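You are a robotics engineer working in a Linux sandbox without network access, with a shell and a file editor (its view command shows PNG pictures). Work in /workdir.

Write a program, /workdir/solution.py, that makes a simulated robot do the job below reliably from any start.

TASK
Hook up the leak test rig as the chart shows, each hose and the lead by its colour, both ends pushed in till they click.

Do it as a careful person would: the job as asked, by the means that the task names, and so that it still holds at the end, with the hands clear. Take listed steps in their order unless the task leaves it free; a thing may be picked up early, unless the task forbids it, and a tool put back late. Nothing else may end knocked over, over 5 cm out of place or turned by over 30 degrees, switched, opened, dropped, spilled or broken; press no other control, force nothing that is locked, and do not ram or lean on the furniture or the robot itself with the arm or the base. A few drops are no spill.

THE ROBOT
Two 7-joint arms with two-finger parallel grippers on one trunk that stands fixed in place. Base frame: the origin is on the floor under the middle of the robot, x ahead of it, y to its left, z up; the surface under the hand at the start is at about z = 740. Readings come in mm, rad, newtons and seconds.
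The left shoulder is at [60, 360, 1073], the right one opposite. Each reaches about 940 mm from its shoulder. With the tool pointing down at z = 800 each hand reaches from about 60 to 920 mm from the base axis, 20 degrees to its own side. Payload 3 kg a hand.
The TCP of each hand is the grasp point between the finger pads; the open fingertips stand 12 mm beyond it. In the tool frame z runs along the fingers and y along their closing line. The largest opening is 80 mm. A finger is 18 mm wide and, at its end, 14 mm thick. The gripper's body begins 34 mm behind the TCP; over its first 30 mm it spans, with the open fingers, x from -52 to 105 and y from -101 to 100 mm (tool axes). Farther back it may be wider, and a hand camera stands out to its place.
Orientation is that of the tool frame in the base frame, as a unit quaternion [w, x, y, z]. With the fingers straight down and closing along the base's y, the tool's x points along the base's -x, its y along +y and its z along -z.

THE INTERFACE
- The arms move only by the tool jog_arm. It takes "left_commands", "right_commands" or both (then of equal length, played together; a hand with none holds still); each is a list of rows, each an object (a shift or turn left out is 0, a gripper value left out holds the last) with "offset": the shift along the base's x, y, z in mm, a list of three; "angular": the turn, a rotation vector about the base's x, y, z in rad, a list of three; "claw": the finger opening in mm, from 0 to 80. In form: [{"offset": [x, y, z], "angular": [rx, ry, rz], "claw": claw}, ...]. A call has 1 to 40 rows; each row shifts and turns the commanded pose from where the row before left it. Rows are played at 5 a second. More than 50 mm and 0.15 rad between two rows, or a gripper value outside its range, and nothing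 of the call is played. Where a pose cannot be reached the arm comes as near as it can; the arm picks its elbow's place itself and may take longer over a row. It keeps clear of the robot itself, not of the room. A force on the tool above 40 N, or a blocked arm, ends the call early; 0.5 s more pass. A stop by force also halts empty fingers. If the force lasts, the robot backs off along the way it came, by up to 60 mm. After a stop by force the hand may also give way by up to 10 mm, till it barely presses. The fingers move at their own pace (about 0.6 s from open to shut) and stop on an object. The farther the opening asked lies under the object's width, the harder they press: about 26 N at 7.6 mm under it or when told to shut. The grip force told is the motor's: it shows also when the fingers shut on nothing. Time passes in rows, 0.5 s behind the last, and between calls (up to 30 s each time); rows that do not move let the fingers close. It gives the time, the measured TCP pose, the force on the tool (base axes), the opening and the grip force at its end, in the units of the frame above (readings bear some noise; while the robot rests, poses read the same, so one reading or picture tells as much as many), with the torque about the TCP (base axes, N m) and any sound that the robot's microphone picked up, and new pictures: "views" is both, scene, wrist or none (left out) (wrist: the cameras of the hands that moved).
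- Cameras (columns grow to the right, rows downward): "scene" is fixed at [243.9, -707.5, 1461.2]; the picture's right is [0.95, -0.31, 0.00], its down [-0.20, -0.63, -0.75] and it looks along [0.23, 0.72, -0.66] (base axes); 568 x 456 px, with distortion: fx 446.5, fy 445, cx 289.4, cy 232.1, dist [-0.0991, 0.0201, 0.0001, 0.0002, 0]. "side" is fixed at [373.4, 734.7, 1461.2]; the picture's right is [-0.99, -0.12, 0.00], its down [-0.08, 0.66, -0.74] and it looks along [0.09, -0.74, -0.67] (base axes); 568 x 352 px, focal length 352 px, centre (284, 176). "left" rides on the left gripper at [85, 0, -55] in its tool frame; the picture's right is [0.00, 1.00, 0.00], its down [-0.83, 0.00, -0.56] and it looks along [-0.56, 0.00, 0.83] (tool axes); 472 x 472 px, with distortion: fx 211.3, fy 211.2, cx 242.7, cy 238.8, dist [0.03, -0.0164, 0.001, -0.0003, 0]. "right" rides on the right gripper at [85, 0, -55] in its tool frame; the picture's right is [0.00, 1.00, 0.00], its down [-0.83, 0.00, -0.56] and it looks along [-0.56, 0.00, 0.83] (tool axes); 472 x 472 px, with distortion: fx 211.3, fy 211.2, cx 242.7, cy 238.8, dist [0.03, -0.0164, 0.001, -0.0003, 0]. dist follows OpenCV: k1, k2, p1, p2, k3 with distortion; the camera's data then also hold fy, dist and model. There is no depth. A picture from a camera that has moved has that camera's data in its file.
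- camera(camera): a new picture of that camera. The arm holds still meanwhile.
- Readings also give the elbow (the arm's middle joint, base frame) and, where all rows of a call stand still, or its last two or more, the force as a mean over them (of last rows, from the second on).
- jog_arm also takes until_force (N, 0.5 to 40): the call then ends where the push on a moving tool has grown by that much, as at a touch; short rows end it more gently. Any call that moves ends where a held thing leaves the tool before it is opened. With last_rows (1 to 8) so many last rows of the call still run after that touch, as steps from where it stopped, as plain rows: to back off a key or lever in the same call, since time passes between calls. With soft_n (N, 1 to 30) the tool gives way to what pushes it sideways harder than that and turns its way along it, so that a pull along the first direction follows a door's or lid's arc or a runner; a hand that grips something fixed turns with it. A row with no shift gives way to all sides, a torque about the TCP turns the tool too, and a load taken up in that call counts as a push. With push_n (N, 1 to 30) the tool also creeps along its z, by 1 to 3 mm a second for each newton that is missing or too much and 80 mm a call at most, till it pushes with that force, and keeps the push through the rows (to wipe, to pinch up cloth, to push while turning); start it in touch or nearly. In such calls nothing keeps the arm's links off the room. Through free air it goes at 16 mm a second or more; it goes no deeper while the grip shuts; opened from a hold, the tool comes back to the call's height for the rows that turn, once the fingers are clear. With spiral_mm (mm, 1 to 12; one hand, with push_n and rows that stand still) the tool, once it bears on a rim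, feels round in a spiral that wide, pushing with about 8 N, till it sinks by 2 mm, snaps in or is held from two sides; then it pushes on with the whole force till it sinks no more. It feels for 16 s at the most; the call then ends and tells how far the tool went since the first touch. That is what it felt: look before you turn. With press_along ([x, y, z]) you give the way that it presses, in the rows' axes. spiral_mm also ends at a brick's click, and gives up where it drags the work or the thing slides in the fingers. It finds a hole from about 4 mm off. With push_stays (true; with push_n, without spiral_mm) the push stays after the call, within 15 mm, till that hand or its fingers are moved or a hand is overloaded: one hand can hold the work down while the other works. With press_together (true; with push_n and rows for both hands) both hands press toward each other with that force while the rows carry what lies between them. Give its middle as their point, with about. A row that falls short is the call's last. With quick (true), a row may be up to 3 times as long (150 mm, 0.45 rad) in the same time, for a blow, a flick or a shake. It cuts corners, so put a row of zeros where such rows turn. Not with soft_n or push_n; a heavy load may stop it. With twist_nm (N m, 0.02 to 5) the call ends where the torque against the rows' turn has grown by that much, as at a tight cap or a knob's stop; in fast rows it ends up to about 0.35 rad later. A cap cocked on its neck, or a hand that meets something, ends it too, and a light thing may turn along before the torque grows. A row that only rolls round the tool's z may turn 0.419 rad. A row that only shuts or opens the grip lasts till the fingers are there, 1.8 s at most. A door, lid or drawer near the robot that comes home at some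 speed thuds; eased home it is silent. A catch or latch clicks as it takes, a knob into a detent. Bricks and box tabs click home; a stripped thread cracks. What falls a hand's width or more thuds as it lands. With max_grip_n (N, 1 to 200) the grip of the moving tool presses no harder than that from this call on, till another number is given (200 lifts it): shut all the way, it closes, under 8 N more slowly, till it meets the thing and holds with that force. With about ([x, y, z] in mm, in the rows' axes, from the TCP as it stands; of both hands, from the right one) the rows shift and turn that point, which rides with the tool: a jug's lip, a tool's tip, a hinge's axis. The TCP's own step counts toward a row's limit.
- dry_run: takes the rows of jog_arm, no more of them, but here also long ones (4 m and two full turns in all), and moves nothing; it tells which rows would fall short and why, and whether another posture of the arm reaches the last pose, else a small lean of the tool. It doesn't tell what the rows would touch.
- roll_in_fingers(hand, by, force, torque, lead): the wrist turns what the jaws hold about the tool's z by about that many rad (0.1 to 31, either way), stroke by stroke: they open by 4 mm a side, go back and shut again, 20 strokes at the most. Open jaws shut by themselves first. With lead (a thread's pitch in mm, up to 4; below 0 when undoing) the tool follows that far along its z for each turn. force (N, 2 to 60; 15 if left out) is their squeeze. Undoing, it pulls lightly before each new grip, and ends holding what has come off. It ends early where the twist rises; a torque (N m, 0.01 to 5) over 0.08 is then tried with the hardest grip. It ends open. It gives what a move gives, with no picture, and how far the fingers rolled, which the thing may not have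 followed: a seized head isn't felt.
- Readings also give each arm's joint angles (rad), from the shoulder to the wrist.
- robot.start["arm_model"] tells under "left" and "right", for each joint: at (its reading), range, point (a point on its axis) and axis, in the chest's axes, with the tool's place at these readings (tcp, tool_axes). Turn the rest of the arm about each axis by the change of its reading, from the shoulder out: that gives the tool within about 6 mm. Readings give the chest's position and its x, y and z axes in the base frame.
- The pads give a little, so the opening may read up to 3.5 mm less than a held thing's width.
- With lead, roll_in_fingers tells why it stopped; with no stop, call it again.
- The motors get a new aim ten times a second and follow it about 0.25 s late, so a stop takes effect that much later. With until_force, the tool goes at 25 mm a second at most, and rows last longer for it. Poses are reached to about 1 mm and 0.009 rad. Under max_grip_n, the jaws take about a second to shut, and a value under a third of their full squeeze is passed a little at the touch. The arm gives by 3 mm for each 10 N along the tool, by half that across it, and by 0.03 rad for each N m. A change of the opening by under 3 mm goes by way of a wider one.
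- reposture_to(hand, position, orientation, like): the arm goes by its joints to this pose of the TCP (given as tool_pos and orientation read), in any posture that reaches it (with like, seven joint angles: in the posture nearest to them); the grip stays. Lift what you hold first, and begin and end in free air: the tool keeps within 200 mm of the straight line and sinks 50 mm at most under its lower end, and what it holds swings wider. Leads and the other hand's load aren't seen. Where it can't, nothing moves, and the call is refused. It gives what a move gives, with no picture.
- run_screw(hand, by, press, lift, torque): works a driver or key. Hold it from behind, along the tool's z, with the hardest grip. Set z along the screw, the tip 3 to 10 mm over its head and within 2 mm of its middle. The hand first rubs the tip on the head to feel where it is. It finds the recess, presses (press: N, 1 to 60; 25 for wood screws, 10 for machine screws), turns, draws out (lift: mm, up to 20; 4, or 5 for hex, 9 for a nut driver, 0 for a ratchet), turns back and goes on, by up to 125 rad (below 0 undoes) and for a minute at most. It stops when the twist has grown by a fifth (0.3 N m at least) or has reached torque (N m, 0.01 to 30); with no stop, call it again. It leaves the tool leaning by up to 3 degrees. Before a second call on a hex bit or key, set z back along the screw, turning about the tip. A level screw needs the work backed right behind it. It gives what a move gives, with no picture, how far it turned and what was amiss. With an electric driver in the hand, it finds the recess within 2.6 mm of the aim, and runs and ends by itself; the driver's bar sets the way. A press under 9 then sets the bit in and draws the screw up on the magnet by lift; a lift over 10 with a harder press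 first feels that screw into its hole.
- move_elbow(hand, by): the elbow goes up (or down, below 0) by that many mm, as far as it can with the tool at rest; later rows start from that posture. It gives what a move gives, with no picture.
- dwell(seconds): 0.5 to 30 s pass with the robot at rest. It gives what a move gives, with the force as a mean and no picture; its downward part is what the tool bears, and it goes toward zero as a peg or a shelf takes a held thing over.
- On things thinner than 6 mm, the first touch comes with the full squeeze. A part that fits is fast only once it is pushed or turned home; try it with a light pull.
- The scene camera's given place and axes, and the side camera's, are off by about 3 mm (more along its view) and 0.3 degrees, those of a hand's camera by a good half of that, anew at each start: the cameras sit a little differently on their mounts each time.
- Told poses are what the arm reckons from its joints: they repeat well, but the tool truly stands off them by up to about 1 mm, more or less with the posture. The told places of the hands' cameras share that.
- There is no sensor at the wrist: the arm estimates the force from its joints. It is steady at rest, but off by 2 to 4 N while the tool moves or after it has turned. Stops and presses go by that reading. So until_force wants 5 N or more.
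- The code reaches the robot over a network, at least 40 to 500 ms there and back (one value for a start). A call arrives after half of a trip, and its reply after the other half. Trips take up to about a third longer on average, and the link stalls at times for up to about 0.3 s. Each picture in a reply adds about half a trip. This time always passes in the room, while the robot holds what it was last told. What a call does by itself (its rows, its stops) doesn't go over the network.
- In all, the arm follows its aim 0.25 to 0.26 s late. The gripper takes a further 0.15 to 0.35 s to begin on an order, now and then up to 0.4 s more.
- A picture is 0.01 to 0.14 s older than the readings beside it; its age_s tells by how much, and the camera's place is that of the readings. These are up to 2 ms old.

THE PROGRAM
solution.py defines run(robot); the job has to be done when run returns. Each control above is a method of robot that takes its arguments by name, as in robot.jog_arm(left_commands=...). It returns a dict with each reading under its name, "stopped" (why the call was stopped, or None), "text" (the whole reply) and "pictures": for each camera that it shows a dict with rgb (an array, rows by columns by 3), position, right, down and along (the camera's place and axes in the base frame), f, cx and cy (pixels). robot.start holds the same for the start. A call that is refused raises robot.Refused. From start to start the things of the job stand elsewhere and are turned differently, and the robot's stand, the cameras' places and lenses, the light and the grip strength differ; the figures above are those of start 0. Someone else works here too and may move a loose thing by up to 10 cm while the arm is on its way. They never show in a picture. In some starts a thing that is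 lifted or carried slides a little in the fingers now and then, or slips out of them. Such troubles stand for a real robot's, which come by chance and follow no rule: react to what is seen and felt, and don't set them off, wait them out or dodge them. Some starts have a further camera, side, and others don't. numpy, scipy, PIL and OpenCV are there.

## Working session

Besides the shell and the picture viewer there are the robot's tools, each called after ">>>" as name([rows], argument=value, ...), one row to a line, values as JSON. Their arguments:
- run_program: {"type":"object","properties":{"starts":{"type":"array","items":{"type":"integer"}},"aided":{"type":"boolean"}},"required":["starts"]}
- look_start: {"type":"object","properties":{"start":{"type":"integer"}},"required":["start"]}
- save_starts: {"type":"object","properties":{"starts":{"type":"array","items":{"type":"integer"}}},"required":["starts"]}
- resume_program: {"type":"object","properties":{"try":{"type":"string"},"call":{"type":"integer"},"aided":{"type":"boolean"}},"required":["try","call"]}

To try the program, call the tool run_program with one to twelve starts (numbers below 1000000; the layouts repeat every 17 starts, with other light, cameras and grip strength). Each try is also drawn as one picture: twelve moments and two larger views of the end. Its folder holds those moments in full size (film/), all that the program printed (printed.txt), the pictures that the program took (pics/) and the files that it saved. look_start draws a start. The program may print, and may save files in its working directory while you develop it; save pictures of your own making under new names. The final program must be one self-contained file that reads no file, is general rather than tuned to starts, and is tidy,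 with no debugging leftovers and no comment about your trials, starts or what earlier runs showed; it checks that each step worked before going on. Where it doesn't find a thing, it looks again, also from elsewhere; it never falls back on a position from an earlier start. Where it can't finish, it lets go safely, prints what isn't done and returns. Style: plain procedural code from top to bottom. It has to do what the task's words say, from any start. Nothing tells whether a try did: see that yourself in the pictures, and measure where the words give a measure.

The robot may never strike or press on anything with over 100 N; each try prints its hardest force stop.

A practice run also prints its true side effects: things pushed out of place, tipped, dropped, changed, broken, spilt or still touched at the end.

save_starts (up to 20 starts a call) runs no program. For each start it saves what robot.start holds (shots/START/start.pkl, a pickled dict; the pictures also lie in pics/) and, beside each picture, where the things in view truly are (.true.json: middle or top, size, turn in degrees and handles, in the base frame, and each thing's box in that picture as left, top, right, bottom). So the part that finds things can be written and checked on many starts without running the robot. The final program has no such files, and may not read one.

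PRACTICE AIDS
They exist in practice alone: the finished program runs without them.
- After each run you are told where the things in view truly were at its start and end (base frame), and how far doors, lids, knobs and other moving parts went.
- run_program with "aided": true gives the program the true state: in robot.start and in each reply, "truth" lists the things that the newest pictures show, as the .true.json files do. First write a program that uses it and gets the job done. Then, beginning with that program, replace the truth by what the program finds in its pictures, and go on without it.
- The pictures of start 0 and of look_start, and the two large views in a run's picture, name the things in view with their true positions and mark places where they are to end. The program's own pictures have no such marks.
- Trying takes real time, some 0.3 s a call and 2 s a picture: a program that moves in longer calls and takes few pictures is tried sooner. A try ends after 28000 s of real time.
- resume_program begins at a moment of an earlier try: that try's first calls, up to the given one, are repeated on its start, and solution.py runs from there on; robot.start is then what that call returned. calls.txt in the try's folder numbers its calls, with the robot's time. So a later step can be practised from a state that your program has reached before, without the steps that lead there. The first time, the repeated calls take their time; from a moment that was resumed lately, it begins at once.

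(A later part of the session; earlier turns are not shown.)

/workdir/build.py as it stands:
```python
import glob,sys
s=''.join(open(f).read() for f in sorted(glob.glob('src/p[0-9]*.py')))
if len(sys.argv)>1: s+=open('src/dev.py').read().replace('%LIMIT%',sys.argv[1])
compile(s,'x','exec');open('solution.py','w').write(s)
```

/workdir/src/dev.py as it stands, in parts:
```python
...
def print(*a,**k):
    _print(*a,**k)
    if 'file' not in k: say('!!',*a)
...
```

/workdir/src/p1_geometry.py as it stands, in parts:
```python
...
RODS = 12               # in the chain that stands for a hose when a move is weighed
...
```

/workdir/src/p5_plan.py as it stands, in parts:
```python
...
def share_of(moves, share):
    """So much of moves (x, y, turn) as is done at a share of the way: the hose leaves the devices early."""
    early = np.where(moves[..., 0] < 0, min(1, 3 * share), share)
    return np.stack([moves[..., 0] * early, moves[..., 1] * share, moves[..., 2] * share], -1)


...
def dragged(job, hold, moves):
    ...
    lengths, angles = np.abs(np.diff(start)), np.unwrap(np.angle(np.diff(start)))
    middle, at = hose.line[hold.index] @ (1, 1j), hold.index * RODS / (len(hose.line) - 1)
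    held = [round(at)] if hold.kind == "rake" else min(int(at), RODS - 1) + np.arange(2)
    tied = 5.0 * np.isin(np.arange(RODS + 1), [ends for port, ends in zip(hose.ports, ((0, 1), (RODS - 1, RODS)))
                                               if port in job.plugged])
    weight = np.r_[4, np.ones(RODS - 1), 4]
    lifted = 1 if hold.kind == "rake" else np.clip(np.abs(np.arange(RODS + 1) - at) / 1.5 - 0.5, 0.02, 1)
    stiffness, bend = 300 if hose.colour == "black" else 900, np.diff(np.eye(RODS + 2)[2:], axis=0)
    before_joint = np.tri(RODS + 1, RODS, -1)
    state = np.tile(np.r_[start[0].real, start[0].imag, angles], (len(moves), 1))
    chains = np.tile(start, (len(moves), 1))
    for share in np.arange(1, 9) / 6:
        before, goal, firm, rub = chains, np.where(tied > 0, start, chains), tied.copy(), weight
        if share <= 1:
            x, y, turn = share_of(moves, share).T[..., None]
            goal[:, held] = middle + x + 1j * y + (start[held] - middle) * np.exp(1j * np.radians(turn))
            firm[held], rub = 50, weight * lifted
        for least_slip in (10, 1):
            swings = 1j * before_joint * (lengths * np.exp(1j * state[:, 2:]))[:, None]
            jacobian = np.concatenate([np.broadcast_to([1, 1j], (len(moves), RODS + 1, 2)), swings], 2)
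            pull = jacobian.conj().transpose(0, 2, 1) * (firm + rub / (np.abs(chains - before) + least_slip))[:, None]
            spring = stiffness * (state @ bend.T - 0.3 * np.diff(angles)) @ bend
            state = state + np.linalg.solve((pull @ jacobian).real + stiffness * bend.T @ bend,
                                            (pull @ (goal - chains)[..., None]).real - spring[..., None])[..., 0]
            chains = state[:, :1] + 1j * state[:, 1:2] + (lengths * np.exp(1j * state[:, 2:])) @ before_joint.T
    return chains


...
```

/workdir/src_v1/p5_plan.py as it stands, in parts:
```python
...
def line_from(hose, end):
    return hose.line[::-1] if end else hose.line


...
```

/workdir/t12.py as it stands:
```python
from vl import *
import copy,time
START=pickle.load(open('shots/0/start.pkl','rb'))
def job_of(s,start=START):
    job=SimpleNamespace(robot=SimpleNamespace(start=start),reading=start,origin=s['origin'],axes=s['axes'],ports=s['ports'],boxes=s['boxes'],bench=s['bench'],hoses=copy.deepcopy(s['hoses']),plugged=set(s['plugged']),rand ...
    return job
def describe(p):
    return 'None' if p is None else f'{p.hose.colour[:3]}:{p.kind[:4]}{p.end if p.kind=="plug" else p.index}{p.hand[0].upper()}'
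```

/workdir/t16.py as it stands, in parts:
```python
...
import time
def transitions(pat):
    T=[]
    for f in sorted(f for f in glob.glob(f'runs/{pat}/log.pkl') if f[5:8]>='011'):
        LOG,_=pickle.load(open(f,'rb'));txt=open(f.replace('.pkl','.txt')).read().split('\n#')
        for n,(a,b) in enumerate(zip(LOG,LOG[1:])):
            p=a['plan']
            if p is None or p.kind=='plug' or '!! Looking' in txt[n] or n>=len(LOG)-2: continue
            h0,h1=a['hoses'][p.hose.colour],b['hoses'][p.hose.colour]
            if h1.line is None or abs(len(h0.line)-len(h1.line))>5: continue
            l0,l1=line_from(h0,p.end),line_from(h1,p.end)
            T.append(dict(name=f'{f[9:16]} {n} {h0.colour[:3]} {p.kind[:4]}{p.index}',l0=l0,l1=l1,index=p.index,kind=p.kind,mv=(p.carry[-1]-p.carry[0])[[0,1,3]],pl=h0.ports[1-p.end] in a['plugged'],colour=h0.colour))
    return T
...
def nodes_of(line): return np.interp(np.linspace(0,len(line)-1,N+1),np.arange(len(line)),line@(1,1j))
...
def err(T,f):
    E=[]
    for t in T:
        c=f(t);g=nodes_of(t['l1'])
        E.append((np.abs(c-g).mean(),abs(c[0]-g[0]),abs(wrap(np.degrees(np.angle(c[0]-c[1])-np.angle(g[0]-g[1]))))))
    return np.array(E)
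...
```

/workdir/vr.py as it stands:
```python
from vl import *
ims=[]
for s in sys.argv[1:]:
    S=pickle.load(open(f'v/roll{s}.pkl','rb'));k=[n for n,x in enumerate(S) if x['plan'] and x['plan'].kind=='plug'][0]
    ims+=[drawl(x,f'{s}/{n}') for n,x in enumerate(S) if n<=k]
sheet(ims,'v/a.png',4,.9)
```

View /workdir/v/a.png

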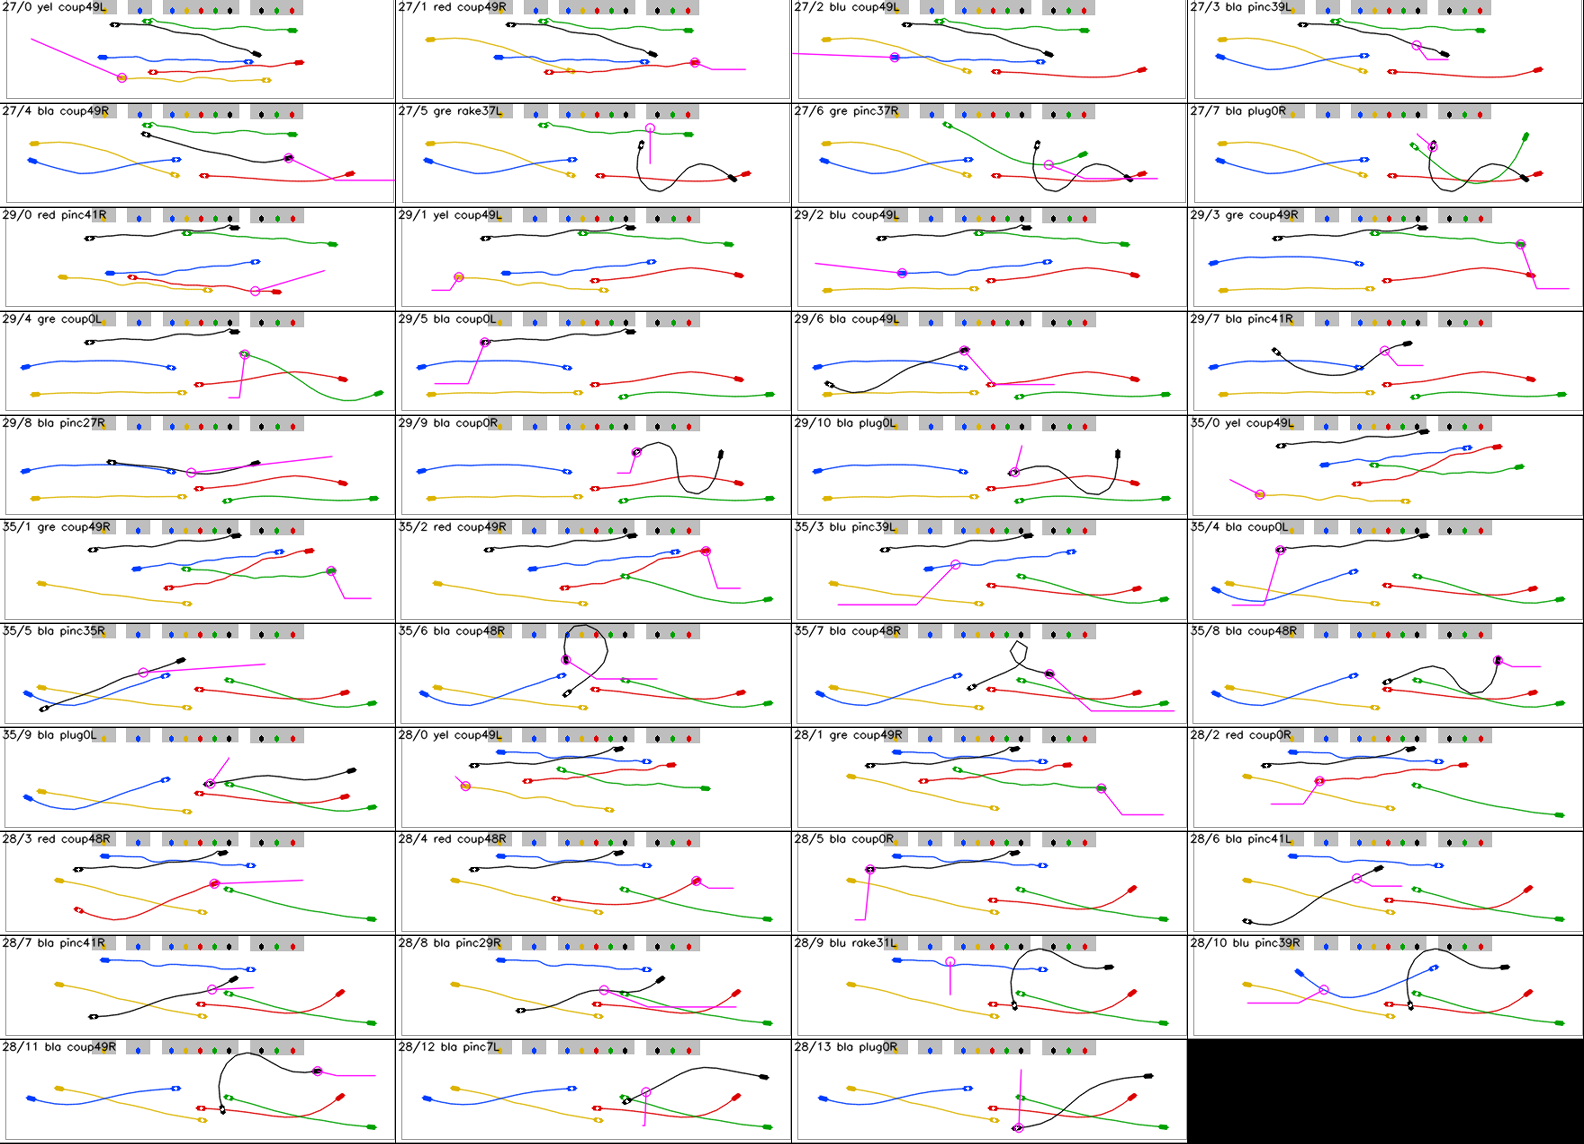

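```bash
cd /workdir && cat > t24.py <<'E'
from t16 import *
from t12 import *
T=transitions('01[12]*');print(len(T));np.set_printoptions(precision=1,suppress=True)
def rod2(line,index,moves,kind,plugged,K=900,Wc=4,lift=60,mem=0.3,steps=6,slips=(10,1),rel=2,damp=0,cap=9):
    start=nodes_of(line);length=np.abs(np.diff(start));angles=np.unwrap(np.angle(np.diff(start)))
    at=index*N/(len(line)-1);first=min(int(at),N-1)
    held=[round(at)] if kind=='rake' else [first,first+1]
    middle=line[index]@(1,1j)
    bend=np.diff(np.eye(N+2)[2:],axis=0);rest=mem*np.diff(angles)
    state=np.tile(np.r_[start[0].real,start[0].imag,angles],(len(moves),1))
    chain=np.tile(start,(len(moves),1));below=np.tri(N+1,N,-1)
    load=np.r_[Wc,np.ones(N-1),Wc];D=np.diag([0,0]+[damp]*N)
    for step in range(1,steps+1+rel):
        before=chain;goal=chain.copy();fixed=np.zeros(N+1);grip=load
        if plugged: fixed[-2:]=5;goal[:,-2:]=start[-2:]
        if step<=steps:
            x,y,turn=share_of(moves,step/steps).T[...,None]
            goal[:,held]=middle+x+1j*y+(start[held]-middle)*np.exp(1j*np.radians(turn));fixed[held]=50
            if kind!='rake': grip=load*np.clip(np.abs(np.arange(N+1)-at)*40/lift-.5,0.02,1)
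        for sl in slips:
            links=length*np.exp(1j*state[:,2:])
            J=np.concatenate([np.broadcast_to([1,1j],(len(moves),N+1,2)),1j*below*links[:,None]],2)
            w=fixed+grip/(np.abs(chain-before)+sl)
            A=J.conj().transpose(0,2,1)*w[:,None]
            state=state+np.linalg.solve((A@J).real+K*bend.T@bend+D,(A@(goal-chain)[...,None]).real-K*((state@bend.T-rest)@bend)[...,None])[...,0]
            chain=state[:,:1]+1j*state[:,1:2]+(length*np.exp(1j*state[:,2:]))@below.T
    return chain
l=np.c_[np.linspace(-230,-120,50),np.linspace(520,40,50)]
mv=np.random.default_rng(0).uniform((-120,-470,-70),(50,-100,70),(200,3))
for idx in(49,37):
  ref=rod2(l,idx,mv,'pinch',False,K=300,steps=60,slips=(10,1,1))
  for kw in(dict(),dict(steps=12),dict(steps=12,damp=100),dict(steps=12,damp=300),dict(steps=9,damp=300),dict(steps=9,damp=1000),dict(steps=12,damp=1000)):
    e=np.abs(rod2(l,idx,mv,'pinch',False,K=300,**kw)-ref).mean(1)
    E=err(T,lambda t:rod2(t['l0'],t['index'],t['mv'][None],t['kind'],t['pl'],K=300 if t['colour']=='black' else 900,**kw)[0])
    print(idx,kw,np.percentile(e,[50,90,100]),'real',np.median(E,0),E.mean(0))
E
python t24.py
```

```text
Traceback (most recent call last):
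  File "/workdir/t24.py", line 3, in <module>
    T=transitions('01[12]*');print(len(T));np.set_printoptions(precision=1,suppress=True)
  File "/workdir/t16.py", line 12, in transitions
    l0,l1=line_from(h0,p.end),line_from(h1,p.end)
          ^^^^^^^^^
NameError: name 'line_from' is not defined
```

```bash
cd /workdir && python - <<'E'
s=open('t16.py').read()
s=s.replace("def transitions(pat):","def line_from(h,e): return h.line[::-1] if e else h.line\ndef transitions(pat):")
s=s.replace("            h0,h1=a['hoses']","            p.end=getattr(p,'end',0)\n            h0,h1=a['hoses']")
open('t16.py','w').write(s)
E
python t24.py
```

```text
48
49 {} [238.7 488.9 610.3] real [8.5 6.1 4.1] [14.3 13.6  8.8]
49 {'steps': 12} [149.9 434.3 704.3] real [8.7 5.9 4.6] [13.  12.3  8.4]
49 {'steps': 12, 'damp': 100} [  7.2 153.4 356.6] real [8.6 5.9 4.7] [13.  12.2  8.4]
49 {'steps': 12, 'damp': 300} [ 0.9  3.5 17. ] real [8.6 5.9 5.4] [13.1 11.9  8.5]
49 {'steps': 9, 'damp': 300} [ 1.5 11.4 48.1] real [8.4 5.9 5.3] [12.9 11.8  8.4]
49 {'steps': 9, 'damp': 1000} [1.6 3.6 4.8] real [8.5 5.7 4.7] [13.3 11.6  8.1]
49 {'steps': 12, 'damp': 1000} [1.3 3.1 4. ] real [8.8 5.7 4.9] [13.4 11.7  8. ]
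37 {} [194.8 469.3 630.5] real [8.5 6.1 4.1] [14.3 13.6  8.8]
37 {'steps': 12} [ 28.6 383.3 617.8] real [8.7 5.9 4.6] [13.  12.3  8.4]
37 {'steps': 12, 'damp': 100} [ 11.3  53.8 173.1] real [8.6 5.9 4.7] [13.  12.2  8.4]
37 {'steps': 12, 'damp': 300} [ 6.5 16.  26.1] real [8.6 5.9 5.4] [13.1 11.9  8.5]
37 {'steps': 9, 'damp': 300} [ 8.4 17.9 29.9] real [8.4 5.9 5.3] [12.9 11.8  8.4]
37 {'steps': 9, 'damp': 1000} [ 6.1 15.2 25.8] real [8.5 5.7 4.7] [13.3 11.6  8.1]
37 {'steps': 12, 'damp': 1000} [ 5.3 13.6 24.1] real [8.8 5.7 4.9] [13.4 11.7  8. ]
```

```bash
cd /workdir && python - <<'E'
p='src/p5_plan.py';s=open(p).read()
s=s.replace("for share in np.arange(1, 9) / 6:","for share in np.arange(1, 12) / 9:")
s=s.replace("""    before_joint = np.tri(RODS + 1, RODS, -1)
""","""    before_joint, damped = np.tri(RODS + 1, RODS, -1), stiffness * bend.T @ bend + np.diag([0, 0] + [1000] * RODS)
""")
s=s.replace("""np.linalg.solve((pull @ jacobian).real + stiffness * bend.T @ bend,""","""np.linalg.solve((pull @ jacobian).real + damped,""")
open(p,'w').write(s)
E
export OMP_NUM_THREADS=1 OPENBLAS_NUM_THREADS=1; (python t11.py 29 28 41 > /tmp/a.txt 2>&1 &  python t11.py 35 38 > /tmp/b.txt 2>&1; wait); cat /tmp/a.txt /tmp/b.txt; python vr.py 38 29 28
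```

```text
29: red:pinc41R yel:coup49L blu:coup49L gre:pinc43R bla:coup0L bla:coup49R bla:coup49R bla:plug0L blu:plug0R gre:pinc29R gre:pinc9L gre:plug0L yel:plug0R red:coup0R red:plug0L blu:plug1L bla:plug1R gre:plug1R yel:plug1L red:plug1R | plugged 10 steps 20 cpu/step 3.3
28: yel:coup49L gre:coup49R red:coup0R red:pinc41R bla:coup0R bla:pinc37R bla:coup49R blu:rake31L blu:coup49L gre:pinc29R bla:pinc5R bla:plug0R blu:plug0R gre:plug0R yel:plug0R red:plug0L blu:coup49L bla:plug1R gre:plug1R yel:plug1L blu:pinc41L blu:plug1L red:plug1R | plugged 10 steps 23 cpu/step 9.8
41: yel:pinc41L red:coup49R blu:pinc31L blu:pinc41L gre:coup48R bla:rake39R bla:coup49R gre:coup48R gre:coup0L bla:plug0L blu:plug0L gre:plug0L yel:coup0L yel:plug0L red:plug0L blu:plug1L bla:plug1R gre:plug1R yel:plug1L red:plug1R | plugged 10 steps 20 cpu/step 1.8
35: yel:coup49L gre:coup49R red:coup49R blu:coup48L bla:coup0L bla:coup48R bla:coup48R red:coup49R gre:coup0R bla:plug0R blu:plug0R gre:plug0L yel:plug0R red:plug0L blu:plug1L bla:plug1R gre:coup49R gre:plug1R red:plug1R yel:plug1L | plugged 10 steps 20 cpu/step 2.8
38: red:coup48R gre:coup49R gre:pinc5L blu:coup49L blu:coup0L bla:coup0L bla:coup49L bla:pinc37R red:coup0L bla:plug0L red:pinc5L blu:plug0L gre:plug0L yel:plug0R red:plug0L blu:plug1L bla:plug1R gre:plug1R yel:coup49L yel:plug1L red:plug1L bla:pinc23R bla:pinc19L bla:pinc29R | plugged 10 steps 24 cpu/step 17.2
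```

View /workdir/v/a.png

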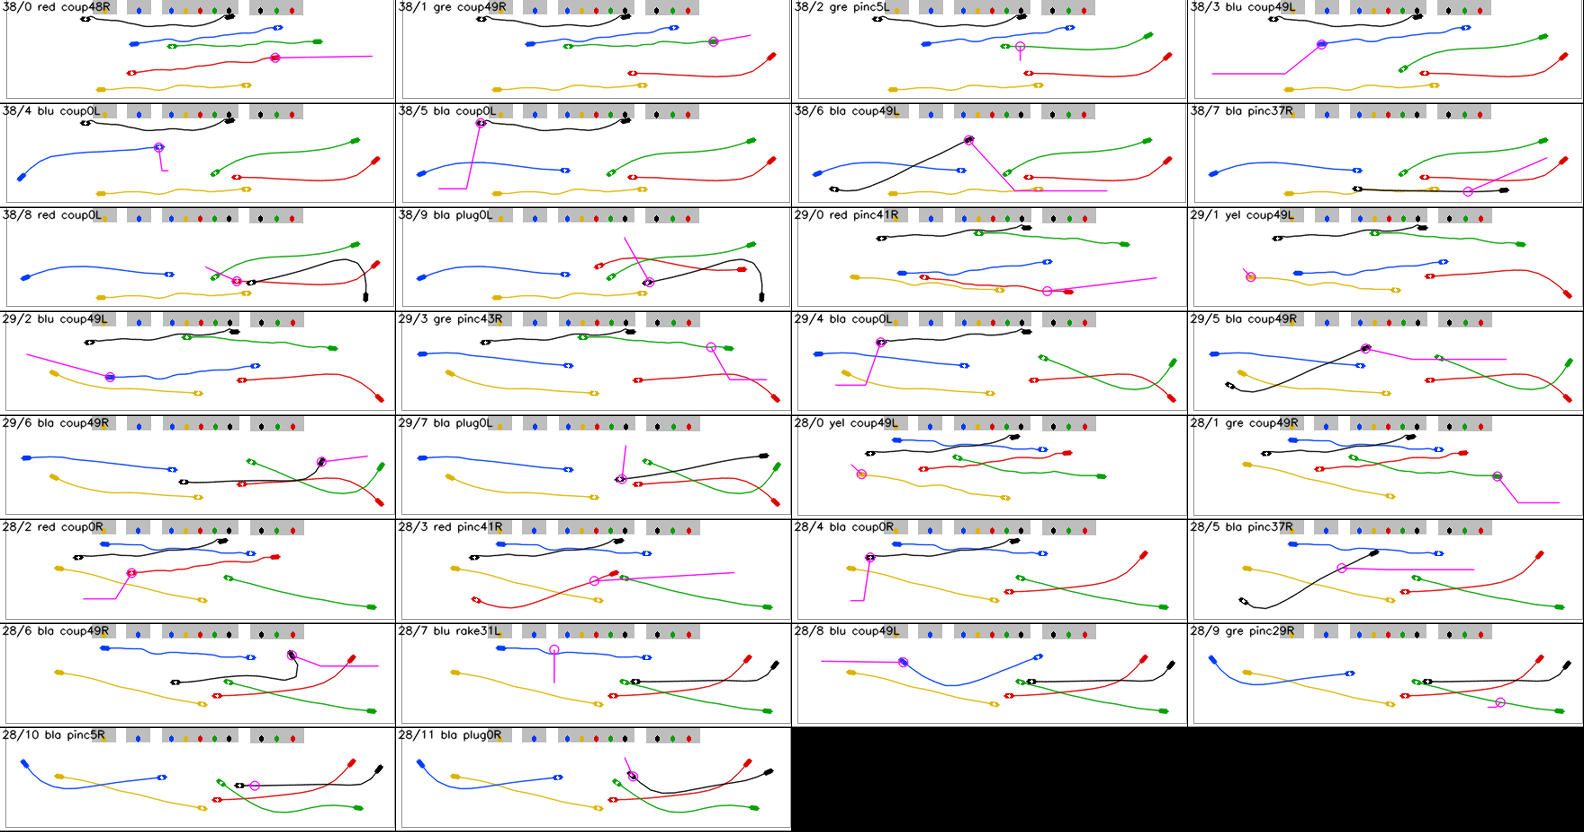

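```bash
cd /workdir && python build.py 45
```

```text
(no output)
```

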